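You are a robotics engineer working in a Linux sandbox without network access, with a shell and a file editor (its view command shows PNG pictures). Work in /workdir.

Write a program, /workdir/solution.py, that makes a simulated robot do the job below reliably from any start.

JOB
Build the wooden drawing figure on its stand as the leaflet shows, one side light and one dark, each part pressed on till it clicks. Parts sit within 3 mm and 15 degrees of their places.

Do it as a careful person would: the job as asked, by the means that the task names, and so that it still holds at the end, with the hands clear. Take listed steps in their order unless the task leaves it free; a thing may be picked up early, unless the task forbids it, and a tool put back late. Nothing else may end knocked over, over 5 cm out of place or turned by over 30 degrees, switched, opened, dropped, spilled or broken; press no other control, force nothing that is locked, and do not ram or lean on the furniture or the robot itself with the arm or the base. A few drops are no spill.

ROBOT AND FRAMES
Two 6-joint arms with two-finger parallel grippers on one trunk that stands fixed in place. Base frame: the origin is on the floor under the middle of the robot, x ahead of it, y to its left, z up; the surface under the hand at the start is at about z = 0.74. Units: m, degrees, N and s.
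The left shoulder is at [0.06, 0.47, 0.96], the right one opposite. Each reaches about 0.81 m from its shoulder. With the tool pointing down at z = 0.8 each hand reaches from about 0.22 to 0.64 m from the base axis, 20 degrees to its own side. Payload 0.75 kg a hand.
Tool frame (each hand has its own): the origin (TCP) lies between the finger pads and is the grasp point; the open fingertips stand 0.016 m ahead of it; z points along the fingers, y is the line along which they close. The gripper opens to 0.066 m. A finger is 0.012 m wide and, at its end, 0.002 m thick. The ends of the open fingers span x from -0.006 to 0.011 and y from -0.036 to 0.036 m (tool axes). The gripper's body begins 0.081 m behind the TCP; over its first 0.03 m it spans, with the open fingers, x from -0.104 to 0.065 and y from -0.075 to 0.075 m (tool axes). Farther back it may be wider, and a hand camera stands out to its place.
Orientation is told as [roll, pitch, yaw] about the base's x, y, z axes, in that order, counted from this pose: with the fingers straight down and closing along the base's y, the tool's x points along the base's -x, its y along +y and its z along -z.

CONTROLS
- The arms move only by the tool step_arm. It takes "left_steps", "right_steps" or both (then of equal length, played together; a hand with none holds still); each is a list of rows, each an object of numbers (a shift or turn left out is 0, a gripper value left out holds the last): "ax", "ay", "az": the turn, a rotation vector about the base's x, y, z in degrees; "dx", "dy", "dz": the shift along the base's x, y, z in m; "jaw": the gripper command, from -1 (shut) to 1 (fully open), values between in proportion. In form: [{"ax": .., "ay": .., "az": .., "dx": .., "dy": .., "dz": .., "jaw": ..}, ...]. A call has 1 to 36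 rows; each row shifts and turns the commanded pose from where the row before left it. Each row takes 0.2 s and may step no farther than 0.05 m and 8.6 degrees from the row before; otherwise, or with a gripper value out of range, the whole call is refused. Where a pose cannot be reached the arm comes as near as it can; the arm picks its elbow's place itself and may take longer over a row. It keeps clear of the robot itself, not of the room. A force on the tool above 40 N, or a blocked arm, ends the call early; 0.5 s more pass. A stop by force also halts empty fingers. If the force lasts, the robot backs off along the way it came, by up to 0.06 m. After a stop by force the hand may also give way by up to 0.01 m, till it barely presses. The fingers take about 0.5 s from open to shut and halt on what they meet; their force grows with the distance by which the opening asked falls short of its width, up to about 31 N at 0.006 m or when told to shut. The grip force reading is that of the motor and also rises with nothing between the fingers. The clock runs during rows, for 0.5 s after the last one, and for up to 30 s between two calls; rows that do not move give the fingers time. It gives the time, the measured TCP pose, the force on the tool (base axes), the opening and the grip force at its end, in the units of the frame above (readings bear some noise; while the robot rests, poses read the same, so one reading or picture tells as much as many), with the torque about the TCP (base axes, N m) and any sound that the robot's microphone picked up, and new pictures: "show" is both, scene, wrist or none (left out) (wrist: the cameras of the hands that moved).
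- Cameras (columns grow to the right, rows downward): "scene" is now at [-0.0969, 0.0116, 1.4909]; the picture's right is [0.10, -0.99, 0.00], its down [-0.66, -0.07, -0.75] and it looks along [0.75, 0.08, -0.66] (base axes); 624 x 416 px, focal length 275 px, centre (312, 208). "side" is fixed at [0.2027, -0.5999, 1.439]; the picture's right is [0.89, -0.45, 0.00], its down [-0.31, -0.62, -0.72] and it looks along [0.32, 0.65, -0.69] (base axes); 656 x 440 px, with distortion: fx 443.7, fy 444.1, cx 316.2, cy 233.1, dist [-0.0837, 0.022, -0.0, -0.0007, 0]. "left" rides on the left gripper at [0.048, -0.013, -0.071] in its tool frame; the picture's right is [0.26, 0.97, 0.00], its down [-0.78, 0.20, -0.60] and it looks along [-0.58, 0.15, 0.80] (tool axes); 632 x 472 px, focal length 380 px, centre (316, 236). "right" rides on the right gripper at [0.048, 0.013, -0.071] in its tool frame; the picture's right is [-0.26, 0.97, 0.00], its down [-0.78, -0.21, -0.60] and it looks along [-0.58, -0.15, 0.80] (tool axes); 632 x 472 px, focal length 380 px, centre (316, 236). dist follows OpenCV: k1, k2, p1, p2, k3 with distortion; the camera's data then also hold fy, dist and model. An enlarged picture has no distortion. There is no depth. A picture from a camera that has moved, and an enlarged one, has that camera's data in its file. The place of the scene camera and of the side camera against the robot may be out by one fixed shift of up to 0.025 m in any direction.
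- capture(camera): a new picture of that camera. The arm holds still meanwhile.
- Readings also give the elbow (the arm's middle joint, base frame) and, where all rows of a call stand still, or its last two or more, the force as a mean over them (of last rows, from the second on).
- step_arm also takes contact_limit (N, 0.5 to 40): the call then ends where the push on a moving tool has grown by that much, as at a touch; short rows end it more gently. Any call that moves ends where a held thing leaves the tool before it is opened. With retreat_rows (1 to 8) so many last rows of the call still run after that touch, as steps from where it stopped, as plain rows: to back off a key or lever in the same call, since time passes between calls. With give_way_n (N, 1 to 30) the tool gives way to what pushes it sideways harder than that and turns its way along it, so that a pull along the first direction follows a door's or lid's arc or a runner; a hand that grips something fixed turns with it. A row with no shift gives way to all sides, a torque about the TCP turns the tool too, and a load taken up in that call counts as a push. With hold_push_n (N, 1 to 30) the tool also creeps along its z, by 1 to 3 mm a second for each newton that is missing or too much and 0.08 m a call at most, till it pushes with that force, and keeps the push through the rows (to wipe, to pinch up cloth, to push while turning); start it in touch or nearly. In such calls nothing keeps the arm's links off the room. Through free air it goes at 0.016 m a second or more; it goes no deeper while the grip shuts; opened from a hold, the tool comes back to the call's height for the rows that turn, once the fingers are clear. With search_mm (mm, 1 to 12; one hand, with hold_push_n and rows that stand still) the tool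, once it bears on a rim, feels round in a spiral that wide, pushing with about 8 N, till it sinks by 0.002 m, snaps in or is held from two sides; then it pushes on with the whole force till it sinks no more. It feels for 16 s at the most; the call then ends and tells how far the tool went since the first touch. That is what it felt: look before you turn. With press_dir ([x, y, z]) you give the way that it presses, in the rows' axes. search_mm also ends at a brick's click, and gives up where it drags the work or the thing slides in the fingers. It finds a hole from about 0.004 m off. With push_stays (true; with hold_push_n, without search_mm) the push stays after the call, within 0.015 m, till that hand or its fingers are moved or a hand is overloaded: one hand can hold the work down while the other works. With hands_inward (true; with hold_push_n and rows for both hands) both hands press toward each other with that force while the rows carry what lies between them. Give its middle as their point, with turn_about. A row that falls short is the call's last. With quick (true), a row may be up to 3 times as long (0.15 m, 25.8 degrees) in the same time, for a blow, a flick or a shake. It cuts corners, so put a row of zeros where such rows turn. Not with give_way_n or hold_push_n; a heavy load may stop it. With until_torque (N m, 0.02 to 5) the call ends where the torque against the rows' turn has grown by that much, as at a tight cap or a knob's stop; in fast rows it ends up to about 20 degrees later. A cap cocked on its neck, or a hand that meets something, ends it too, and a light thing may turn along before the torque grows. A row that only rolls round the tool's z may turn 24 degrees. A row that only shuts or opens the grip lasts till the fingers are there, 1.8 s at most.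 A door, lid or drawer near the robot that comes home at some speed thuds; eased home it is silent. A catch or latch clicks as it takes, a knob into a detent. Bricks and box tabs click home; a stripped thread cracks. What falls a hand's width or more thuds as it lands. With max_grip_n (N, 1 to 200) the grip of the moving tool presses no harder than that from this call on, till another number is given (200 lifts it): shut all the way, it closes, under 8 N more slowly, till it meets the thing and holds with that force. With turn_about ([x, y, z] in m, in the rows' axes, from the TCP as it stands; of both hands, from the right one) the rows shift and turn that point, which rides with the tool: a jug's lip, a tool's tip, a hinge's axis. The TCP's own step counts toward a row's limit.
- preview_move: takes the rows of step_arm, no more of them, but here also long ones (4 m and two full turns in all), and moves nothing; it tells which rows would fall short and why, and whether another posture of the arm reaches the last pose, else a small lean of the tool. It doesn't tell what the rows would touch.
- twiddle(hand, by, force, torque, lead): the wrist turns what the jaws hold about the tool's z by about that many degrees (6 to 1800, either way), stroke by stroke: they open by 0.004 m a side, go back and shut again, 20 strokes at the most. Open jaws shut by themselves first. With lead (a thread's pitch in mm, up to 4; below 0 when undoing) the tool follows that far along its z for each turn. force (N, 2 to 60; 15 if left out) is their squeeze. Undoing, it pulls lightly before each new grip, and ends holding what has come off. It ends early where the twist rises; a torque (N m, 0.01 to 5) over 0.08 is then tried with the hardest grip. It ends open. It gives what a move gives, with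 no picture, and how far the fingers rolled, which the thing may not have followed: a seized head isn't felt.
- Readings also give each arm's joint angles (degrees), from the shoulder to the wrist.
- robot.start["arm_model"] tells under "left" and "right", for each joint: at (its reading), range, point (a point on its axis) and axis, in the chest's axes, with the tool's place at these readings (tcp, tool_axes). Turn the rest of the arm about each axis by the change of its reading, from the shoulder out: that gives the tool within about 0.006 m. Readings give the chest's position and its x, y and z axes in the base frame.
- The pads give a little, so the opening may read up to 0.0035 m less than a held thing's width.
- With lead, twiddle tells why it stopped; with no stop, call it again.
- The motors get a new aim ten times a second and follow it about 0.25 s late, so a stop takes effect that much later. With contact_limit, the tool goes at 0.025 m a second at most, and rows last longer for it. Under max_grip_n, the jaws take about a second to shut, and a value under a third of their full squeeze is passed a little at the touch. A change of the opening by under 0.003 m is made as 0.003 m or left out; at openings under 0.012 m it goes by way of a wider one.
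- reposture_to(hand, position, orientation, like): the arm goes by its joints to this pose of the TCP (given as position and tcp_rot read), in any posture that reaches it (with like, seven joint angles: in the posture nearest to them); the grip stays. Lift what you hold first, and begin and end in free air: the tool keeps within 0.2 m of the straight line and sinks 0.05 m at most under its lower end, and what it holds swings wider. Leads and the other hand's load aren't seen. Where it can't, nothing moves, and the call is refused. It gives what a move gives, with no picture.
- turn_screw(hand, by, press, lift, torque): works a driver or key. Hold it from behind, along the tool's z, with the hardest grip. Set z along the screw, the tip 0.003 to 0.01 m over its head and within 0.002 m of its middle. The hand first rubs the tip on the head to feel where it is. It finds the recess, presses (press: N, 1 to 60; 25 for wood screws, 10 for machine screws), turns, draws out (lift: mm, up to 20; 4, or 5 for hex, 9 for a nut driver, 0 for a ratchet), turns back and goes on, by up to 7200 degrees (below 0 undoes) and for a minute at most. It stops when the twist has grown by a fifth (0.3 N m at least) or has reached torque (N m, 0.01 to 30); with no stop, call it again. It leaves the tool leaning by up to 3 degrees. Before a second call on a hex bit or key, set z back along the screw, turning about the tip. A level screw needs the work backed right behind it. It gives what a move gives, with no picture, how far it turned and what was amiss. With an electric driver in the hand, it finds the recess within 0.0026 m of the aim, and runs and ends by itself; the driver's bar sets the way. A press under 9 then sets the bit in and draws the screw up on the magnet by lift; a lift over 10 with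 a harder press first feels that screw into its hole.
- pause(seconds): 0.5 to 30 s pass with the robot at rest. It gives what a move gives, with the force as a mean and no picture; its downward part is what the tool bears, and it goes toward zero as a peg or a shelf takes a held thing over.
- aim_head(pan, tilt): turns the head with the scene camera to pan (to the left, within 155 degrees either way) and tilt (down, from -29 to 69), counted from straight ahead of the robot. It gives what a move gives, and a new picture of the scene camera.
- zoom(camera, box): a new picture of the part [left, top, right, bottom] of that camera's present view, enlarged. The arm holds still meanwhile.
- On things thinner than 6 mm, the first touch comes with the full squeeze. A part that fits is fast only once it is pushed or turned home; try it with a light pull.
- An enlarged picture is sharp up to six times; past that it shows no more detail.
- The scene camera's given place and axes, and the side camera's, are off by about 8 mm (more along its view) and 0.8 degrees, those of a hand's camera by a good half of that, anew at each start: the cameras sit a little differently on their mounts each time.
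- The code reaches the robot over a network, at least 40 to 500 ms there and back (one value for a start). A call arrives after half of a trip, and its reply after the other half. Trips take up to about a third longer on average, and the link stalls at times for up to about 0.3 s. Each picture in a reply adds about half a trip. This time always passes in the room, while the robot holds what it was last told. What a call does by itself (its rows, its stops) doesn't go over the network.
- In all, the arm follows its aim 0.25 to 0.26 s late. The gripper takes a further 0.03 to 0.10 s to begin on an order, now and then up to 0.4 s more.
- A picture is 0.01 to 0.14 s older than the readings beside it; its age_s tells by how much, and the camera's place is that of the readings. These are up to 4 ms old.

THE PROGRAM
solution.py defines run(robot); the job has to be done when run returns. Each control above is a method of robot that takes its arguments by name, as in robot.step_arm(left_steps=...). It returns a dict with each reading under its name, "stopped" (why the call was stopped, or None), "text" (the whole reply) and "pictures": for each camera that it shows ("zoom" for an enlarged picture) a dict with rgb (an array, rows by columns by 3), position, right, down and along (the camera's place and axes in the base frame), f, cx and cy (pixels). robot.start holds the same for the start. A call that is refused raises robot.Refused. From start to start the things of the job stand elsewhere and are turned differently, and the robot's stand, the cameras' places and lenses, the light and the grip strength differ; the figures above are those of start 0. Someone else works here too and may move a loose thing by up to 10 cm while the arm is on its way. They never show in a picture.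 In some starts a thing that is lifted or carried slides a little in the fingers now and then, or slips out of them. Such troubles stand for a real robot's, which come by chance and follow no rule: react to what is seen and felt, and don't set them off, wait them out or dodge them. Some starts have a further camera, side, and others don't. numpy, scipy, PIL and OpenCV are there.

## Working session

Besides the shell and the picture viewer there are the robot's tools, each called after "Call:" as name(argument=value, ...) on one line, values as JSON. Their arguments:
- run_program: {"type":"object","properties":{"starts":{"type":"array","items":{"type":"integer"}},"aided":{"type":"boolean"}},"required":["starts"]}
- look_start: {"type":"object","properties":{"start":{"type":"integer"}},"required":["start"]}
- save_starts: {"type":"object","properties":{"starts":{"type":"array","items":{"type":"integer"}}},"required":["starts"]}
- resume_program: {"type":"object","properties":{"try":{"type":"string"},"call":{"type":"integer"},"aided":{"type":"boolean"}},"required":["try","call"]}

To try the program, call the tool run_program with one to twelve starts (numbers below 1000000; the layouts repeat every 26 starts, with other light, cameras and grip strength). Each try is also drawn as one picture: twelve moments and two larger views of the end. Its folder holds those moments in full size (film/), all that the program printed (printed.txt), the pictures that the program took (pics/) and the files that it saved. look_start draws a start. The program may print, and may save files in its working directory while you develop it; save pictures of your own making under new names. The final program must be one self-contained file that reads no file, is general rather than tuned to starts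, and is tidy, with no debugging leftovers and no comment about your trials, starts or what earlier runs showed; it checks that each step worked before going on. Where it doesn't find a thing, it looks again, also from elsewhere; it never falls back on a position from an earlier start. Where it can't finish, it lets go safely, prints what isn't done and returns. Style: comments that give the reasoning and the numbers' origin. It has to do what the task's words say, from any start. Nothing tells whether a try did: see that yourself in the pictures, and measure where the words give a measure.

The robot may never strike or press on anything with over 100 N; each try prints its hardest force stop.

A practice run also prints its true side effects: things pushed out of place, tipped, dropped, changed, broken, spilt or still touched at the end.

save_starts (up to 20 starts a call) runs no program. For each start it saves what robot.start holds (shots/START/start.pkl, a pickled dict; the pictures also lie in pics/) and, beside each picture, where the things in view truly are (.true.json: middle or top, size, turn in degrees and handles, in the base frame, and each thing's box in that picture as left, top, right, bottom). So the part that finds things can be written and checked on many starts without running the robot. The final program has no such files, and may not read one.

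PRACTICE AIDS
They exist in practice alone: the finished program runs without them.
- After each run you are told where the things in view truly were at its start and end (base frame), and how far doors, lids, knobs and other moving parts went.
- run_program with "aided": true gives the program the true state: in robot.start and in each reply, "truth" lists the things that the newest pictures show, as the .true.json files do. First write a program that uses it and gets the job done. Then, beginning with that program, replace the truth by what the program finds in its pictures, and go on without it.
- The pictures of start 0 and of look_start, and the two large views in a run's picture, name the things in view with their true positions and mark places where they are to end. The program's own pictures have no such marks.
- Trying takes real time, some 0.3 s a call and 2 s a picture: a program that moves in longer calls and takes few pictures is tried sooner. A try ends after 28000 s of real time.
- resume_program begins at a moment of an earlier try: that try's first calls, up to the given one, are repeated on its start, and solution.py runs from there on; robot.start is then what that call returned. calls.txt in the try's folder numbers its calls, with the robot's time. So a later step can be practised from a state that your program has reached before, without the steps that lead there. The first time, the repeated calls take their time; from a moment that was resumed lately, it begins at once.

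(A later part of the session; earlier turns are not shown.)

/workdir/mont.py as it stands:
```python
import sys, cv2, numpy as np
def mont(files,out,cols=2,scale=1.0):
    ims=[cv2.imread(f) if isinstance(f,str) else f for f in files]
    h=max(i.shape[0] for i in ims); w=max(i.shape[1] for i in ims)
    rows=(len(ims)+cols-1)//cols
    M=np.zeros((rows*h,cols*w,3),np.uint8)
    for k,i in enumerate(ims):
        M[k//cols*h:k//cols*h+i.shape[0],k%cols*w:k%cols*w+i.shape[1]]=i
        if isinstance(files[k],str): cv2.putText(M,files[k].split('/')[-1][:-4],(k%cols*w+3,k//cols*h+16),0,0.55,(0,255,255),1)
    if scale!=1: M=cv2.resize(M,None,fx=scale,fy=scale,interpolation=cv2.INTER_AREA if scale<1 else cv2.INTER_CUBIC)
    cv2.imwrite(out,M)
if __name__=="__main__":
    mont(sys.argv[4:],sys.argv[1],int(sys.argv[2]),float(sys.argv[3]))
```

```bash
cd /workdir && cat src/g_cell.py e10.py build.sh t1.py sub.py
```

```text
# ---------------------------------------------------------------------------
# Seeing and moving among the things
# ---------------------------------------------------------------------------

def log(*words):
    pass


class Cell:
    """The robot and what it knows of the table.

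    Things are kept in one frame, that of the scene camera's survey. Each hand picture tells anew where
    that hand is in it, so that the arms' own errors drop out.
    """

    def __init__(self, robot):
        self.link = Link(robot)
        self.arms = [Arm(self.link, "left"), Arm(self.link, "right")]
        # The things by name, and the names of those that are in their places, the stand first.
        self.things, self.built = {}, []
        self.board, self.clutter, self.hints = None, np.zeros((0, 3)), np.zeros((0, 3))
        self.scene, self.scene_fix = None, np.eye(4)
        self.spent, self.moved = collections.defaultdict(list), set()
        self.random = np.random.default_rng(0)

    @property
    def figure(self):
        return [self.things[name] for name in self.built]

    @property
    def loose(self):
        return [thing for thing in self.things.values() if thing not in self.figure]

    @property
    def to_do(self):
        return [name for name in ORDER if name not in self.built]

    @property
    def missing(self):
        return [name for name in SHAPES if name not in [*self.things, *(arm.load.name for arm in self.arms if arm.load)]]

    def figure_slack(self, shifts, turns):
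        """The stand slides on the board under a push of some 5 N, with all that is on it."""
        return Slack(self.figure, self.things["stand"].T, (shifts, shifts, 0.3), (0.1, 0.1, turns))

    def obstacles(self, *but):
        """What stands on the table. An arm that is left out has the other arm in its way, too."""
        others = [other.cloud() for other in self.arms if other not in but and any(arm in but for arm in self.arms)]
        return Obstacles(self.board, [thing for thing in self.things.values() if thing not in but],
                         np.vstack([self.clutter, *others]))

    def other(self, arm):
        return self.arms[arm is self.arms[0]]

    def home(self, arm):
        """A pose that leaves the whole table in the scene camera's view and the other arm free."""
        return shift(*arm.shoulder + (0.22, 0.04 * arm.side, 0.1)) @ ry(np.pi)

    def travel(self, arm, T, pace=1.0):
        """Takes a hand to T through free air, after the other one has gone home."""
        self.park(self.other(arm))
        self.go(arm, T, pace)

    def park(self, arm):
        if gap(arm.where(), self.home(arm))[0] > 0.05:
            self.go(arm, self.home(arm))

    def go(self, arm, T, pace=1.0):
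        obstacles, goal = self.obstacles(arm), arm.joints(T, anyhow=True)
        route = obstacles.route(arm, goal, 0.025) or obstacles.route(arm, goal, 0.01)
        if route is None:
            raise Setback(f"the {arm.name} arm has no clear way")
        path, before = [], arm.q
        for q in route:
            arm.recall(q)
            q = arm.joints(arm.reading(arm.tool(q)), anyhow=True)
            # A row at rest keeps the trailing arm from cutting the corner.
            path += [q + arm.lag(q, np.sign(q - before))] * 2
            before = q
        arm.drive(path, pace)

    def calibrate(self, arm, picture):
        """Finds where a hand's camera sits from the fingertips in its picture. Tells whether these showed."""
        view = View(picture)
        view.T = arm.mount.copy()
        tips = Thing("fingertips", np.eye(4), fingers(round(arm.opening, 4), 4))
        fit([view], [tips], [Slack([view], view.T, (3, 3, 5), 0.3)], (9, 7, 5, 4, 3, 2, 1, 0.7))
        log("calibrated", arm.name, tips.score, (view.T[:3, 3] - arm.mount[:3, 3]) / MM)
        if tips.score > 0.35:
            arm.camera = view.T
        return tips.score > 0.35

    def scene_view(self, box):
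        view = View(self.link("zoom", camera="scene", box=[float(edge) for edge in box])["pictures"]["zoom"])
        view.T = self.scene_fix @ view.T
        return view

    def scene_zoom(self, point, times=6):
        """An enlarged scene picture around a point."""
        size = self.scene.size / times
        corner = np.clip(self.scene.project(apply(inv(self.scene_fix), point))[0] - size / 2, 0, self.scene.size - size)
        return self.scene_view([*corner, *corner + size])

    def scene_tiles(self):
        """Enlarged scene pictures that cover the table, at about 1.5 pixels a millimetre."""
        size, views = self.scene.size / 5.2, []
        x, y = np.meshgrid(*(np.linspace(low, high, 30) for low, high in AREA + [[0.02, -0.02], [0.04, -0.04]]))
        pixels = self.scene.project(np.column_stack([x.ravel(), y.ravel(), np.full(x.size, FLOOR)]))[0]

        def corners(values, span, limit):
            low, high = max(values.min(), 0), min(values.max(), limit)
            return np.clip(np.linspace(low, high - span, int(np.ceil((high - low) / span / 0.97))), 0, limit - span)

        for top in corners(pixels[:, 1], size[1], self.scene.size[1]):
            band = pixels[(pixels[:, 1] >= top) & (pixels[:, 1] <= top + size[1])]
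            views += [self.scene_view([left, top, left + size[0], top + size[1]])
                      for left in corners(band[:, 0], size[0], self.scene.size[0])]
        return views

    def begin(self):
        """Measures the cameras, finds board and parts, and brings the survey's frame onto the arms'."""
        firsts = [(arm, arm.T, self.link.start["pictures"][arm.name]) for arm in self.arms]
        for arm, T, picture in firsts:
            self.calibrate(arm, picture)
            arm.anchor(arm.joints(self.home(arm)))
        for pan, tilt in ((0, 50), (15, 45), (-15, 55)):
            self.scene = View(self.link("aim_head", pan=pan, tilt=tilt)["pictures"]["scene"])
            views = self.scene_tiles()
            if board := TopView(views).find_board():
                self.board = board
                break
        else:
            raise Setback("the kit's board is not in sight")
        before = views[0].T
        level(views, self.board)
        self.scene_fix = views[0].T @ inv(before)
        self.survey(views)
        offsets = []
        for arm, T, picture in firsts:
            view, hand, shown = self.look(arm, 0.06, picture)
            if len(shown) > 2:
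                offsets.append(arm.off * (1, 1, 0))
                if self.missing:
                    self.take_stock(TopView([view], [hand]))
            arm.note_pose(arm.tool(arm.aim))
        if offsets:
            back = shift(*-np.mean(offsets, axis=0))
            for thing in [self.board, *self.things.values()]:
                thing.T = back @ thing.T
            self.clutter, self.scene_fix = apply(back, self.clutter), back @ self.scene_fix
            for arm in self.arms:
                arm.off, arm.sightings = apply(back, arm.off), []
        if self.missing:
            self.seek(self.missing)

    def take_stock(self, top):
        """Checks the loose things against a view from above, and seeks all others in what is left over."""
        sure = self.figure
        shows = top.seen & (sum((top.cover(thing) for thing in sure), np.zeros(top.seen.shape)) == 0)
        unseen, doubtful = [], []
        for thing in [thing for thing in self.things.values() if thing not in sure]:
            mask, T = top.cover(thing) > 0, thing.T
            if shows[mask].sum() <= 0.75 * mask.sum():
                unseen.append(thing)
            elif top.judge(thing, self.board, [other for other in self.things.values() if other is not thing], (3, 2, 1.5, 1)) > 1.5:
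                sure = sure + [thing]
            else:
                thing.T = T
                doubtful.append(thing)
        held = [arm.load for arm in self.arms if arm.load]
        found = top.find([name for name in SHAPES if name not in [thing.name for thing in sure + held]], self.board, sure + unseen)
        for thing in unseen:
            # A thing that is believed to lie out of view only gives way to a clear find.
            if thing.name in found and found[thing.name].merit < max(1.5, thing.merit - 0.1):
                del found[thing.name]
        for thing in doubtful:
            if top.likeness(thing) < 0.3 or any(np.linalg.norm(other.centre - thing.centre) < 0.012 for other in found.values()):
                del self.things[thing.name]
        self.things.update(found)
        log("stock", "doubtful", [t.name for t in doubtful], *[f"{n}:{t.merit:.2f}" for n, t in found.items()], "MISSING", self.missing)

    def follow_figure(self):
        """Finds the figure in a scene picture if it has been pushed. Gives that picture's view."""
        start, tried = [thing.T for thing in self.figure], []
        at = self.figure[0].centre
        view = self.scene_zoom((at + self.figure[-1].centre) / 2, 3)
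        screens = self.loose + [Thing("body", arm.where(), HAND_BODY + fingers(round(arm.opening, 2))) for arm in self.arms]
        for yaw in (None, 0, 15, -15, 35, -35):
            if yaw is not None:
                slack = self.figure_slack(10, 10)
                slack.move(np.r_[0, 0, 0, 0, 0, yaw * DEG])
                pixel = view.project(at + search([view], self.figure, [], 0.11))[0]
                slack.move(np.r_[(view.on_plane(pixel, at[2]) - at) @ slack.hinge[:3, :3], 0, 0, 0])
            fit([view], self.figure, [self.figure_slack(5, 8), Slack([view], shift(*at), 0.3, 0.3)], (6, 4, 3, 2, 1.5, 1), screens)
            tried.append((mean_score(self.figure), [thing.T for thing in self.figure]))
            log("figure", view, self.figure, screens, yaw, tried[-1][0], self.figure[0].T[:3, 3] / MM, rotvec(self.figure[0].T) / DEG)
            for thing, T in zip(self.figure, start):
                thing.T = T
            if tried[-1][0] > 0.55:
                break
        score, poses = max(tried, key=lambda entry: entry[0])
        # Small differences are left to the closer looks.
        if score > 0.45 and np.any(np.greater(gap(poses[0], start[0]), (4 * MM, 4 * DEG))):
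            for thing, T in zip(self.figure, poses):
                thing.T = T
        return view

    def check_figure(self):
        """Forgets parts that have come off the figure."""
        view = self.follow_figure()
        fit([view], self.figure, [Slack([view], shift(*self.figure[0].centre), 4, 0.5)], (4, 3, 2, 1.5, 1), self.loose)
        log("check", view, self.figure, self.loose)
        for thing in self.figure[:0:-1] * int(mean_score(self.figure) > 0.4):
            if thing.seen > 25 and thing.score < 0.2 and not any(thing.name in bearers_of(name) for name in self.built):
                self.built.remove(thing.name)
                del self.things[thing.name]
        self.link.snaps = min(self.link.snaps, len(self.built) - 1)

    def survey(self, views=None):
        """Takes stock with the scene camera. Notes where missing parts may be: unexplained wood, or behind the figure."""
        if not views:
            for arm in self.arms:
                self.park(arm)
        top = TopView(views or self.scene_tiles())
        if self.figure:
            self.check_figure()
        self.take_stock(top)
        self.clutter = top.clutter(self.board, self.things.values())
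        left = top.wood > 0.5
        for thing in self.loose:
            left &= cv2.dilate(top.cover(thing), np.ones((7, 7))) == 0
        self.hints = top.grid[left & (self.board.inside(top.grid) > -0.1)][::20]

    def seek(self, names):
        """Looks for things from close above, all over the table, the likeliest spots first."""
        spots = np.array([(x, y, FLOOR) for x in (0.34, 0.57) for y in (-0.38, -0.19, 0, 0.19, 0.38)])
        spots[:, :2] += self.random.uniform(-0.03, 0.03, (len(spots), 2))
        ways = np.array([(x, y, z) for x in (-0.14, -0.07, 0) for y in (-0.08, 0, 0.08) for z in (0.24, 0.3)])
        while len(spots) and set(names) & set(self.missing):
            near = np.linalg.norm(spots[:, None] - self.hints, axis=2) < 0.13
            best = near.sum(1).argmax()
            arm = self.arms[int(spots[best, 1] < 0)]
            T = self.obstacles().vantage(arm, spots[best], ways, 15 * np.linalg.norm(ways[:, :2], axis=1))
            spots, self.hints = np.delete(spots, best, 0), self.hints[~near[best]]
            if T is not None:
                self.travel(arm, T)
                view, hand, _ = self.look(arm, 0.03)
                self.take_stock(TopView([view], [hand]))

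    def hand_view(self, arm, picture=None):
        """A picture from a hand, and that hand as a thing, both where the hand is believed to be."""
        view = View(picture or self.link("capture", camera=arm.name)["pictures"][arm.name])
        arm.note_pose(view.T @ inv(arm.mount))
        hand = Thing("hand", arm.where(), fingers(round(arm.opening, 3)))
        view.T = hand.T @ arm.camera
        return view, hand

    def look(self, arm, reach, picture=None):
        """Finds a hand's place, and that of the things near it, from its picture.

        The hand may be off by about reach. Gives the picture's view, the hand, and the things that showed.
        """
        view, hand = self.hand_view(arm, picture)
        screens = [hand] + ([Thing(arm.load.name, hand.T @ arm.grip)] if arm.load else [])
        rig = [view, *screens]
        things = [thing for thing in self.things.values() if view.holds(view.project(thing.centre)[0], -20)
                  and 0.03 < view.project(thing.centre)[1] < view.T[2, 3] - TABLE + 0.25]
        before = {thing: thing.T for thing in things + self.figure}
        slack = Slack(rig, hand.T, max(2, reach / MM / 3), 2.5 if reach else 1)
        if reach:
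            slack.move(np.r_[-search([view], things, [], reach) @ hand.T[:3, :3], 0, 0, 0])
            fit([view], things + [self.board], [slack], (10, 8, 6, 5, 4, 3), screens)
        # Board, figure and parts share out what they disagree.
        free = [lying_slack(thing, 2.5, 5) for thing in things if thing not in self.figure]
        free.append(Slack([self.board], self.board.T, (1.5, 1.5, 0.01), (0.001, 0.001, 0.2)))
        if self.figure:
            free.append(self.figure_slack(1.5, 1))
        fit([view], things + [self.board], [slack] + free, (4, 3, 2, 1.5, 1) if reach else (3, 2, 1.5, 1), screens)
        shown = [thing for thing in things if thing.score > 0.45]
        kept = shown + (self.figure if set(self.figure) & set(shown) else [])
        for thing, T in before.items():
            if thing not in kept:
                thing.T = T
            elif thing not in self.figure:
                self.board.bear(thing, view.T[:3, 3])
        if shown:
            arm.seen_at(hand.T)
        log("look", arm.name, view, things + [self.board], screens, arm.off / MM, rotvec(arm.askew) / DEG)
        return view, hand, shown
RESUME = None
STOP = None
_advance, _run = Worker.advance, run
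class _Quit(Exception): pass
def _adv(c):
    dump(c)
    if STOP and STOP(c): raise _Quit
    _advance(c)
Worker.advance = _adv
_log = log; _SET = [0]
def log(*w):
    _log(*w)
    if w and isinstance(w[0], str) and w[0] == 'SETBACK':
        _SET[0] += 1; print('  at call', _CALLS[0])
        if _SET[0] > 4: raise _Quit
def run(robot):
    import traceback
    spy = Spy(robot)
    try:
        if RESUME:
            c = restore('/workdir/runs/%s/state%04d.pkl' % RESUME, spy); _CALLS[0] = RESUME[1]
            c.build(); print(c.to_do, c.unlatched())
        else: _run(spy)
    except _Quit: pass
    except Exception: print(traceback.format_exc()[-700:])
    print(_CALLS[0], 'calls', int(time.time() - _T0), 's')
#!/bin/sh
# build.sh [extra.py]: development build with the debug hooks
cd /workdir; cat src/[a-z]_*.py $1 > solution.py; python3 -c "import ast;ast.parse(open('solution.py').read())"
from dev import *
for s in map(int,sys.argv[1:]):
  c=cell(f'states/start{s}/state.pkl'); c.built=[]; out=[]; t0=time.time(); n=0
  for name in ORDER:
    if name not in c.things: c.things[name]=Thing(name,shift(.4,.42 if 'light' in name else -.42+.05*len(c.things)%2*0,TABLE)@RESTS[name][0])
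  def do(nm,st,tag=''):
    t=c.things[nm]; out.append('%s%s%s:%s%.0f%s'%(tag,''.join(w[:2] for w in nm.split()).replace('fo','fa' if 'arm' in nm else 'fo'),'~%.0f'%abs(rotvec(st.twist)[2]/DEG) if abs(rotvec(st.twist)[2])>.1 else '',st.arm.name[0],st.cost,'' if st.final else '>(%.2f,%.2f,%s%s)'%(*st.goal[:2,3],'u' if st.goal[2,2]>.9 else 'l','R%.0f'%(st.width*1000) if st.rough else '')))
    t.T=st.goal
    if not st.final: c.moved.add(nm)
  for name in ORDER:
    if name=='stand':
        c.chosen_site=c.choose_site()
        if c.chosen_site is c.things['stand'].T: c.built.append(name); continue
    if name in('stand','light shin'):
        while (r:=c.hemmed_in())[0]: do(*r,'H')
    for k in range(8):
        try: nm,st=c.next_step(name)
        except Setback as e: out.append('FAIL '+str(e)); break
        do(nm,st)
        if st.final: break
    else: out.append('LOOP')
    c.things[name].T=c.site@seat_of(name)
    c.built.append(name)
  print(s,'%.0fs'%(time.time()-t0),c.site[:2,3],len(out),' '.join(out),flush=True)
def sub(path, old, new, count=1):
    path='/workdir/src/'+path; s=open(path).read()
    assert old in s, (path, old[:70])
    open(path,'w').write(s.replace(old,new,count))
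def between(path, a, b, new):
    path='/workdir/src/'+path; s=open(path).read()
    i=s.index(a); j=s.index(b,i) if b else len(s)
    open(path,'w').write(s[:i]+new+s[j:])
```

```bash
cd /workdir && cat src/i_work.py
```

```text
# ---------------------------------------------------------------------------
# Handling the parts
# ---------------------------------------------------------------------------

class Worker(Foreman):
    """Takes parts, puts them down and presses them on."""

    def inspect(self, arm, thing, reach):
        """Looks at a thing from a hand, and seeks it nearby if it doesn't lie as was thought. Tells whether it does."""
        view, hand, _ = self.look(arm, reach)
        if thing.score < 0.6:
            self.take_stock(TopView([view], [hand]))
        return self.things.get(thing.name) is thing and thing.score > 0.45

    def take(self, name, step):
        """Takes a part as planned. Gives False, with the hand empty, if it doesn't lie as was thought."""
        arm, thing = step.arm, self.things[name]
        thing.T, opening = step.start, opening_for(step.width, step.twist)

        def goal():
            return self.obstacles(thing).backed_off(twisted(thing.T @ step.grip, step.twist), opening)[0]

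        def close_in():
            for up, back in ((0, 0.03), (6 * MM, 6 * MM)):
                arm.reach(hover(goal(), up, back))
                self.look(arm, 0)
                if thing.score < 0.35:
                    return False
            for _ in range(3):
                arm.reach(hover(goal(), -0.5 * MM), pace=0.25)
                miss = (arm.where() - goal())[:3, 3]
                if np.linalg.norm(miss) < 2.5 * MM and miss[2] < 0.8 * MM:
                    break
            log("miss", miss / MM, rotvec(inv(goal()) @ arm.where()) / DEG, "tips", self.obstacles().tips(arm.where(), arm.opening) / MM, arm.trim / DEG * 10)
            # Farther off than the arm scatters, a finger has landed on something.
            return np.linalg.norm(miss) < 4.5 * MM

        planned = goal()
        self.spent[name].append((arm.name, planned))
        self.travel(arm, lookout(planned))
        if not self.inspect(arm, thing, 0.025) or np.any(np.greater(gap(planned, goal()), (0.012, 12 * DEG))):
            return False
        arm.jaws(opening)
        if not close_in():
            arm.reach(hover(arm.where(), 3 * MM, 0.02), lookout(planned))
            self.inspect(arm, thing, 0.01)
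            return False
        # A rough grip is only as firm as the part's weight asks for.
        arm.shut(200 if not step.rough else 18 if name in ("hips", "chest") else 8)
        log("closed", arm.opening / MM, step.width / MM)
        # The pads give by up to 3.5 mm. A rough grip may also turn the part between them.
        if not (4 * MM if step.rough else step.width - 5 * MM) < arm.opening < step.width + 4.5 * MM:
            raise Setback(f"the fingers closed to {arm.opening / MM:.0f} mm on the {name}, not to {step.width / MM:.0f}")
        # The pads centre the part and square it by about half; along their faces it stays as it lay.
        slip = inv(arm.where() @ PINCH) @ thing.T @ step.grip @ PINCH
        arm.grip = PINCH @ shift(*slip[:3, 3] * (1, 0, 1)) @ turn(rotvec(slip) * (0.5, 1, 0.5)) @ inv(step.grip @ PINCH)
        arm.load, arm.source = self.things.pop(name), arm.where()
        # The stand weighs 0.6 kg; the parts are too light to matter.
        arm.weight = 5.9 if name == "stand" else 0.0
        arm.reach(hover(arm.source, 0.02), hover(arm.source, 0.05))
        self.look_in_hand(arm)
        return True

    def look_in_hand(self, arm, known=False):
        """Finds how the load sits between the fingers. Gives the hand's view, the hand and the load.

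        One view tells some turns poorly, so a pose that is known is kept while it fits.
        """
        view, hand = self.hand_view(arm)
        if arm.opening < 4 * MM:
            raise Setback(f"the {arm.load.name} has left the fingers")
        pads, tried = hand.T @ PINCH, []
        for doubt, pitch, slide in [(0.1, 0, 0)] * known + list(itertools.product([1], (0, 15, -15), (0, 7, -7))):
            part = Thing(arm.load.name, pads @ shift(slide * MM) @ ry(pitch * DEG) @ inv(pads) @ hand.T @ arm.grip)
            slack = Slack([part], pads, doubt * np.array([3, 1.5, 3]), doubt * np.array([5, 10, 4]))
            fit([view], [part], [slack], (5, 4, 3, 2, 1, 1) if doubt == 1 else (1.5, 1), [hand, *self.figure])
            tried.append(part)
            if part.score > 0.55:
                break
        part = max(tried, key=lambda part: part.score + 0.15 * (part is tried[0]))
        change = inv(pads) @ part.T @ inv(hand.T @ arm.grip) @ pads
        if part.score > 0.45:
            arm.grip = inv(hand.T) @ part.T
        part.T = hand.T @ arm.grip
        log("held", view, [part], [hand], change[:3, 3] / MM, rotvec(change) / DEG, arm.opening / MM, len(tried))
        return view, hand, part

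    def let_go(self, arm, T):
        """Opens the hand a little, leaving its load at T."""
        thing, arm.load, arm.weight = arm.load, None, 0.0
        thing.T, self.things[thing.name] = T, thing
        # The arm stops pushing as the fingers open, but its command stays; that is taken back in one row.
        arm.jaws(min(arm.opening + 9 * MM, STROKE))
        arm.drive([arm.q + arm.lag(arm.q, 0)], 1.2)
        return thing

    def withdraw(self, arm):
        arm.reach(arm.where() @ shift(0, 0, -0.025), lookout(arm.where()))

    def put(self, arm, place, planned):
        """Puts a hand's load down at a place. If it has turned in the fingers, the planned tool pose is kept to as needed."""
        obstacles, middle = self.obstacles(arm), apply(place, arm.load.middle)
        for share in (1, 0.7, 0.4, 0):
            T = blend(planned, place @ inv(arm.grip), share)
            T = shift(*middle - apply(T @ arm.grip, arm.load.middle)) @ T
            points = apply(T @ arm.grip, arm.load.points)
            T = hover(T, -min((points[:, 2] - self.board.floor(points)).min(), obstacles.tips(T, arm.opening)))
            if np.isfinite(strain(arm, np.array([T, lookout(T)])).sum() + obstacles.reaching(arm, T, arm.opening + 9 * MM)):
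                break
        self.travel(arm, hover(T, 0.04))
        self.look(arm, 0.02)
        arm.reach(hover(T, 0.012))
        self.look(arm, 0)
        arm.nudge(ORIGIN, T[:3, 3], -1.5 * MM, (1.5, 0))
        log("put down", share, (arm.where() - T)[:3, 3] / MM, arm.force)
        if arm.weight:
            arm.weight = 0.0
            arm.nudge(ORIGIN, T[:3, 3], -1.5 * MM, (9, 0))
        thing = self.let_go(arm, arm.where() @ arm.grip)
        thing.T = turn(lean(thing), thing.centre) @ thing.T
        self.board.bear(thing, thing.centre + UP)
        self.withdraw(arm)
        self.inspect(arm, thing, 0.01)

    def seat(self, name):
        """A part's place on the pins that bear it, turned as the stand is."""
        places = [(self.things[below].T @ inv(seat_of(below)) @ seat_of(name))[:3, 3] for below in bearers_of(name)]
        return pose(self.site[:3, :3], np.mean(places, axis=0))

    def post_watcher(self, arm, point):
        """Brings a hand to where it sees a joint from the front and its own side, nearly level. Tells whether it can."""
        options = list(itertools.product((0.24, 0.30), (25, 40, 55), (12, 22, 34)))
        ways = [far * np.array([-np.sin(a * DEG) * np.cos(e * DEG), arm.side * np.cos(a * DEG) * np.cos(e * DEG), np.sin(e * DEG)])
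                for far, a, e in options]
        costs = [((a - 35) / 20) ** 2 + ((e - 12) / 15) ** 2 + 5 * far for far, a, e in options]
        T = self.obstacles(arm).vantage(arm, point, ways, costs)
        if T is None:
            return False
        self.go(arm, T)
        return bool(self.look(arm, 0.04)[2])

    def hand_zoom(self, arm, point, width):
        """An enlarged picture of what lies around a point in a hand's view."""
        view = arm.lens
        view.T = arm.where() @ arm.camera
        pixel, depth = view.project(point)
        size = view.size * min(width * view.f / depth / view.size[0], 1)
        corner = np.clip(pixel - size / 2, 0, view.size - size)
        return self.hand_view(arm, self.link("zoom", camera=arm.name, box=np.r_[corner, corner + size].tolist())["pictures"]["zoom"])[0]

    def sight(self, arm, watcher, reach=0.0):
        """Measures the held part against its seat, from all sides that can see the joint.

        Gives the part's pose in the seat's frame. With a reach, the hand may be off by that much.
        """
        own, hand, part = self.look_in_hand(arm, known=True)
        before = {thing: thing.T for thing in self.figure}
        body = Thing("body", hand.T, HAND_BODY)
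        rig, seat = [own, hand, body, part], self.seat(part.name)[:3, 3]
        point = (seat + part.centre) / 2 if reach else seat + 0.012 * UP
        views = [self.scene_zoom(point)] + ([self.hand_zoom(watcher, point, 0.16 + 4 * reach)] if watcher else [])
        bearers = [self.things[below] for below in bearers_of(part.name) if below != "stand"]
        slacks = [Slack([view], shift(*point), *sigmas) for view, sigmas in zip(views, ((2, 0.3), (4, 1.5)))]
        slacks.append(self.figure_slack(2, 1.5))
        if reach:
            for view, slack in zip(views, slacks):
                slack.move(np.r_[-search([view], self.figure, rig[1:], 0.012), 0, 0, 0])
            fit(views, self.figure, slacks, (3, 2, 1.5), rig[1:])
            change = shift(*search(views, [part], [hand, body, *self.figure], reach))
            for member in rig:
                member.T = change @ member.T
        slacks += [Slack([below], below.T, 0.3, (0.1, 0.1, 0.1 if kind_of(below.name) in ROUND else 1)) for below in bearers]
        slacks += [Slack(rig, shift(*part.T[:3, 3]), 5, 2.5), Slack([part], hand.T @ PINCH, (1.5, 0.7, 1.5), (2, 4, 2))]
        fit(views + [own], self.figure + [part], slacks, (4, 3, 2, 1.5, 1, 0.7) if reach else (2.5, 1.5, 1, 0.7), [hand, body])
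        for view in views + [own]:
            log("", view, self.figure + [part], [hand, body])
        if min(part.score, mean_score(self.figure)) < (0.38 if reach else 0.45):
            for thing, T in before.items():
                thing.T = T
            if reach:
                raise Setback(f"the {part.name} and its seat don't show where they should")
            return self.sight(arm, watcher, 0.012)
        arm.seen_at(hand.T)
        arm.grip = inv(hand.T) @ part.T
        if watcher:
            watcher.seen_at(views[1].T @ inv(watcher.camera))
        miss = inv(self.seat(part.name)) @ part.T
        miss = miss @ max(symmetries(part.name), key=lambda way: np.trace(miss @ way))
        log("sight", miss[:3, 3] / MM, rotvec(miss) / DEG, "inhand", slacks[-1].used[:3] / MM, slacks[-1].used[3:] / DEG,
            "off", arm.off / MM, rotvec(arm.askew) / DEG, "site", self.site[:3, 3] / MM, rotvec(self.site) / DEG)
        return miss

    def seated(self, arm, height=0.0):
        """The tool's pose that holds its load squarely, that high over its seat, with the least turn."""
        name = arm.load.name
        poses = self.seat(name) @ shift(0, 0, height) @ symmetries(name) @ inv(arm.grip)
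        return max(poses, key=lambda T: np.trace(T[:3, :3] @ arm.where()[:3, :3].T))

    def line_up(self, arm, watcher, top):
        """Brings a load to 5 mm over the pin's top, so that the shoulder alone can lower it on. Tells whether it is there."""
        name = arm.load.name
        # A degree of yaw moves the hips' holes by 0.3 mm and the shoulders' pins by 0.65.
        limits = np.array([2, 2, 1.2 if name in ("hips", "chest") else 90 if kind_of(name) in ROUND else 4]) * DEG
        for _ in range(6):
            miss = self.sight(arm, watcher)
            mouth = self.seat(name)[:3, 3] + (top - 0.5 * MM) * UP
            if (np.abs(rotvec(miss)) > limits).any():
                arm.reach(self.seated(arm, top + 7 * MM), pace=0.25)
            elif arm.nudge(arm.grip[:3, 3], mouth, 5 * MM, (0.65, 3)):
                return True
            log("settled", arm.settle(arm.grip[:3, 3], mouth, 5 * MM, (0.45, 2.5)))
        return False

    def insert(self, arm, watcher):
        """Lowers a load onto its pin."""
        name = arm.load.name
        # The rod meets the hips 2 mm before the pins do.
        top = (PIN + 2 * (name == "hips")) * MM
        for _ in range(4):
            arm.reach(self.seated(arm, top + 0.01), pace=0.25)
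            arm.settle(arm.grip[:3, 3], self.seat(name)[:3, 3] + top * UP, 6 * MM, (1, 3))
            if not self.line_up(arm, watcher, top):
                break
            seat = self.seat(name)[:3, 3]
            arm.nudge(arm.grip[:3, 3], seat + (top - 0.5 * MM) * UP, -3 * MM, (9, 0))
            log("dip", (inv(self.seat(name)) @ arm.where() @ arm.grip)[:3, 3] / MM, arm.force)
            arm.nudge(arm.grip[:3, 3], seat, 0, (0.8, 0))
            log("down", (inv(self.seat(name)) @ arm.where() @ arm.grip)[:3, 3] / MM, arm.force)
            miss = self.sight(arm, watcher)
            # On the pin's rounded end the part may stick by friction; on the hole's rim it stays higher, and aside.
            if miss[2, 3] < 4 * MM or miss[2, 3] < 7 * MM and np.linalg.norm(miss[:2, 3]) < 1.2 * MM:
                return
            arm.reach(hover(arm.where(), 0.01), pace=0.25)
        raise Setback(f"the {name} doesn't find its pin")

    def mount(self, arm, grip):
        """Brings a hand's load onto its pin and presses it home. Grip is the hold that was planned."""
        name = arm.load.name
        self.follow_figure()
        T = self.seat(name) @ symmetries(name) @ inv(arm.grip)
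        index = best_seat(arm, T, seat_costs(arm, name, T, 0), arm.opening, self.obstacles(), 7 * MM)[1]
        if index is None:
            raise Setback(f"the {name} sits too far askew in the fingers")
        self.travel(arm, entry(T[index]))
        watcher = self.other(arm)
        if not self.post_watcher(watcher, self.seat(name)[:3, 3] + 0.015 * UP):
            watcher = None
        self.sight(arm, watcher, 0.024)
        arm.reach(self.seated(arm, 0.028))
        self.insert(arm, watcher)
        owed = self.unlatched()
        for again in range(3):
            log("tips", lowest(inv(arm.grip), np.vstack([piece.points for piece in fingers(round(arm.opening, 3))])) / MM)
            self.press(arm)
            if self.unlatched() >= owed and self.sight(arm, watcher)[2, 3] > 5 * MM:
                raise Setback(f"the {name} doesn't go down its pin")
            part = self.release(arm)
            arm.reach(arm.where() @ shift(0, 0, -0.025))
            if self.unlatched() <= (owed if again else 0) or again == 2:
                break
            # It hasn't snapped, or something has popped. A fresh grip leaves it straight on its pin.
            T = max(part.T @ symmetries(name) @ grip, key=lambda T: np.trace(T @ inv(arm.where())))
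            arm.reach(hover(T, 1.5 * MM, 0.02))
            arm.reach(hover(T, 1.5 * MM), pace=0.25)
            arm.shut()
            arm.load = self.things.pop(self.built.pop())
            arm.grip = max(inv(arm.where()) @ hover(part.T, 1 * MM) @ symmetries(name), key=lambda T: np.trace(T @ grip))
            self.sight(arm, watcher, 0.008)
        arm.reach(lookout(arm.where(), 0.05))
        log("BUILT", name, self.unlatched(), rotvec(inv(self.site) @ self.things[name].T) / DEG)

    def release(self, arm):
        """Lets go of a part on its pin. It sets itself straight there, but keeps its yaw."""
        name = arm.load.name
        yaw = rotvec(max(inv(self.seat(name)) @ arm.where() @ arm.grip @ symmetries(name), key=np.trace))[2]
        T = self.seat(name) @ rz(0 if kind_of(name) in ROUND else yaw)
        self.built.append(name)
        return self.let_go(arm, T)

    def unlatched(self):
        """How many of the figure's joints aren't home, going by the sounds."""
        return len(self.built) - 1 - self.link.snaps

    def press(self, arm):
        """Pushes a load down till it snaps; that takes 5 to 8 N. Ends with a light push."""
        down, at = np.array([0, 1, 0, 0, 0, 0]), arm.grip[:3, 3]
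        q = arm.q.copy()
        q[1] += (self.seat(arm.load.name)[2, 3] - apply(arm.where(), at)[2]) / arm.slopes(q, at)[2, 1]
        for push in (3, 6, 9, 12, 15):
            arm.drive([q + arm.lag(q, down) + push * arm.thrust(q, at)])
            log("push", push, (inv(self.seat(arm.load.name)) @ arm.where() @ arm.grip)[:3, 3] / MM, arm.force, arm.opening / MM)
            if self.unlatched() < 0:
                break
        arm.drive([arm.q + arm.lag(arm.q, 0) + 3 * arm.thrust(q, at)])
        log("eased", (inv(self.seat(arm.load.name)) @ arm.where() @ arm.grip)[:3, 3] / MM, arm.force)

    def advance(self):
        """Does the next carry."""
        if self.built == ["stand"] and np.any(np.greater(gap(self.site, self.chosen_site), (0.03, 20 * DEG))):
            self.built.clear()
        name = self.to_do[0]
        if name not in self.things:
            self.survey()
        if name not in self.things:
            self.seek([name])
        if name not in self.things:
            raise Setback(f"the {name} is not to be seen")
        if name == "stand":
            self.chosen_site = self.choose_site()
            if self.chosen_site is self.things[name].T:
                self.built.append(name)
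                return
        # The stand's rod is in the way of far parts, and the figure is from the shins on.
        other, step = self.hemmed_in() if name in ("stand", "light shin") else (None, None)
        if other is None:
            other, step = self.next_step(name)
        log("STEP", other, step.arm.name, step.cost, step.final, step.rough, rotvec(step.twist) / DEG, (step.goal @ step.grip)[:3, 2] * 10, (step.goal @ step.grip)[:3, 0] * 10)
        if not self.take(other, step):
            return
        if step.final and other != "stand":
            self.mount(step.arm, step.grip)
        else:
            self.put(step.arm, step.goal, step.goal @ step.grip)
            self.spent[other].clear()
            self.moved.add(other)

    def put_aside(self, arm):
        """Puts a load down on a free spot, the way up that it was taken."""
        obstacles, taken, lay = self.obstacles(arm), arm.source, arm.source @ arm.grip
        spots = [(self.site[:3, 3], 0)] if arm.weight else obstacles.free_spots(arm.load, self.site[:3, 3])
        middle = apply(lay, arm.load.middle)
        options = [(shift(*(spot - middle) * (1, 1, 0)) @ turn((0, 0, yaw * DEG), middle), cost)
                   for spot, cost in spots for yaw in range(-90, 91, 15)] + [(np.eye(4), 20)]
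        changes, costs = map(np.array, zip(*options))
        T = changes @ taken
        index = cheapest(costs + strain(arm, T) + strain(arm, lookout(T)),
                         lambda index: obstacles.reaching(arm, hover(T[index], 0.005), arm.opening + 9 * MM))[1]
        change = changes[index or -1]
        self.put(arm, change @ lay, change @ taken)

    def back_off(self, arm):
        """Gets a hand into free air after a setback."""
        arm.step([{}])
        if arm.load and arm.opening < 4 * MM:
            arm.load, arm.weight = None, 0.0
        if arm.load and self.built and self.unlatched() < 0:
            self.release(arm)
        T = arm.where()
        if self.obstacles().finger_room(T, arm.opening) < 0.04 or T[2, 3] < FLOOR + 0.05:
            if not arm.load:
                arm.jaws(min(arm.opening + 9 * MM, STROKE))
            # A load may be on a pin, so it goes straight up first.
            arm.reach(hover(T, 0.014 if arm.load else 0.002), hover(T, 0.02, 0.05))
        if arm.adrift:
            arm.anchor(arm.q + arm.lag(arm.q, 0))

    def rest(self):
        """Gets both hands empty and home."""
        for arm in self.arms:
            self.back_off(arm)
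        for arm in self.arms:
            if arm.load:
                self.put_aside(arm)
        for arm in self.arms:
            self.park(arm)

    def build(self):
        """Works through the leaflet, and gives up on a part only after many tries."""
        tries, upset = collections.Counter(), False
        while self.to_do and tries[self.to_do[0]] < 24:
            name = self.to_do[0]
            tries[name] += 1
            try:
                if upset:
                    self.rest()
                    self.survey()
                    upset = False
                else:
                    self.advance()
                if not self.to_do:
                    self.rest()
                    self.check_figure()
            except Setback as setback:
                print(f"Setback at the {name}: {setback}.")
                log("SETBACK", setback)
                tries[name] += 2
                upset = True


def run(robot):
    worker = Worker(robot)
    try:
        worker.begin()
        worker.build()
    except Setback as setback:
        print(f"Can't begin: {setback}.")
    for _ in range(3):
        try:
            worker.rest()
            break
        except Setback as setback:
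            print(f"Setback while clearing the hands: {setback}.")
    if worker.to_do:
        print("Not done:", ", ".join(worker.to_do))
    elif worker.unlatched() > 0:
        print(f"All parts are on their pins, but {worker.unlatched()} of them weren't heard to click.")
    else:
        print("The figure is built; every part was heard to click.")
```

```bash
cd /workdir && cat dev.py t12.py t11.py; ls runs | tail -5; nproc
```

```text
import glob,json,pickle,os,sys,time
for _f in sorted(glob.glob('/workdir/src/[a-y]_*.py')): exec(compile(open(_f).read(),_f,'exec'))
from mont import mont
np.set_printoptions(precision=2,suppress=True,linewidth=200)
def load(f):
    p=json.load(open(f[:-4]+'.json')); p['rgb']=cv2.imread(f)[:,:,::-1].copy(); return p
def draw(v,things,screens=(),gain=1,k=1):
    im=cv2.resize(np.clip(v.rgb[:,:,::-1]*gain,0,255).astype(np.uint8),None,fx=k,fy=k)
    o=Outline(v,things,screens)
    if len(o.places):
        d,s=o.find(.0008)
        for p,a,b,sc in zip(o.pixels,d,s,o.scale): cv2.circle(im,tuple(np.round(((p+.5)*k-.5)*8).astype(int)),8,(255,255,0) if b>.3 and abs(a)<max(.0005,1/sc) else (255,0,255),-1,cv2.LINE_AA,3)
    return im
class Fake:
    def __init__(s,start): s.start=pickle.load(open(f'/workdir/shots/{start%26 if start%26<20 else 0}/start.pkl','rb'))
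def cell(path):
    d=pickle.load(open(path,'rb')); s=int(path.split('start')[1].split('/')[0])
    c=Worker(Fake(s)); c.things={n:Thing(n,T) for n,T in d['things'].items()}; c.clutter=d['clutter']; c.built=d['built']; c.scene_fix=d['fix']
    c.board=Board(d['board'])
    for a in c.arms:
        for k,v in d['arms'][a.name].items(): setattr(a,k,v)
        a.T=a.tool(a.q)
        if path.startswith("states"): a.note_pose(c.home(a)); a.aim=a.q
    return c

def state(run,call):
    s=int(run.split('start')[1])
    class U(pickle.Unpickler):
        def persistent_load(_,p): return globals()[p[1]] if p[0]=='cls' else SHAPES[p[1]] if p[0]=='shape' else Fake(s)
    return U(open('/workdir/runs/%s/state%04d.pkl'%(run,call),'rb')).load()

def logged(run,n):
    "the view, things and screens of debug picture n"
    calls,T,things,screens=pickle.load(open(f'/workdir/runs/{run}/d{n:03d}.pkl','rb'))
    im=cv2.imread(f'/workdir/runs/{run}/d{n:03d}.jpg'); best=None
    for f in glob.glob(f'/workdir/runs/{run}/pics/*.png'):
        k=int(os.path.basename(f).split('_')[0])
        if not calls-6<=k<=calls+60: continue
        o=cv2.imread(f)
        if o.shape!=im.shape: continue
        e=np.abs(cv2.GaussianBlur(o,(0,0),.8).astype(int)-im).mean()
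        if best is None or e<best[0]: best=e,f
    v=View(load(best[1])); v.T=T
    return v,things,screens
from dev import *
import re
for f in sorted(glob.glob('runs/032*/log.txt')+glob.glob('runs/031_start9/log.txt')):
    run=f.split('/')[1]; L=[l.rstrip().split(' ',3) for l in open(f)]; name=None; done=0
    for c,_,_,t in (w for w in L if len(w)==4):
        if t.startswith('STEP'): name=re.match(r'STEP (.*?) (left|right)',t)[1]; done=0; 
        if t.startswith('closed') or t.startswith('SETB'): done=1
        m=re.match(r'look \w+ d(\d+)',t)
        if m and name and not done and kind_of(name) in OVAL:
            v,things,screens=logged(run,int(m[1])); P=dict(things).get(name)
            if P is None or P[2,2]>.8: continue
            hand=Thing('hand',dict(screens)['hand'],fingers(.04)); out=[]
            for roll in (-8.2,0,8.2):
                th=Thing(name,P); th.T=turn(lean(th),th.centre)@th.T@rz(roll*DEG)
                fit([v],[th],[Slack([th],shift(*th.centre),(2,2,1),(.5,.5,4))],(2,1.5,1,1),[hand]); out.append('%5.1f:%.2f'%(np.degrees(np.arcsin(th.T[2,0])),th.score))
            print(run,c,name,'was %.1f'%np.degrees(np.arcsin(P[2,0])),*out)
from dev import *
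c=state(sys.argv[1],int(sys.argv[2])); name=sys.argv[3]
for n,t in c.things.items(): print(n,(t.centre*1000).round(0),t.T[2,:3].round(1))
print('site',c.site[:3,3])
plan=c.planner(name); spots=plan.obstacles.free_spots(plan.thing,c.site[:3,3]); print([(s.round(3),round(k,1)) for s,k in spots])
for way in RESTS[name]:
    options=[(shift(*spot)@rz(yaw*DEG)@way,cost) for spot,cost in spots for yaw in range(0,360,30)]
    s=plan.by_way_of(*map(np.array,zip(*options))); print(way[2,:3].round(1), s and (round(s.cost,1),s.arm.name,s.goal[:3,3].round(3),(s.start@s.grip)[:3,2].round(1),(s.goal@s.grip)[:3,2].round(1)))
for arm in c.arms:
    T,cost=plan.seats[arm]; print(arm.name,[(k,round(cost[:,k].min(),1),round(plan.seat(arm,k)[0],1)) for k in range(cost.shape[1]) if np.isfinite(cost[:,k].min())])
032_start30
032_start35
032_start37
033_start1
033_start7
2
```

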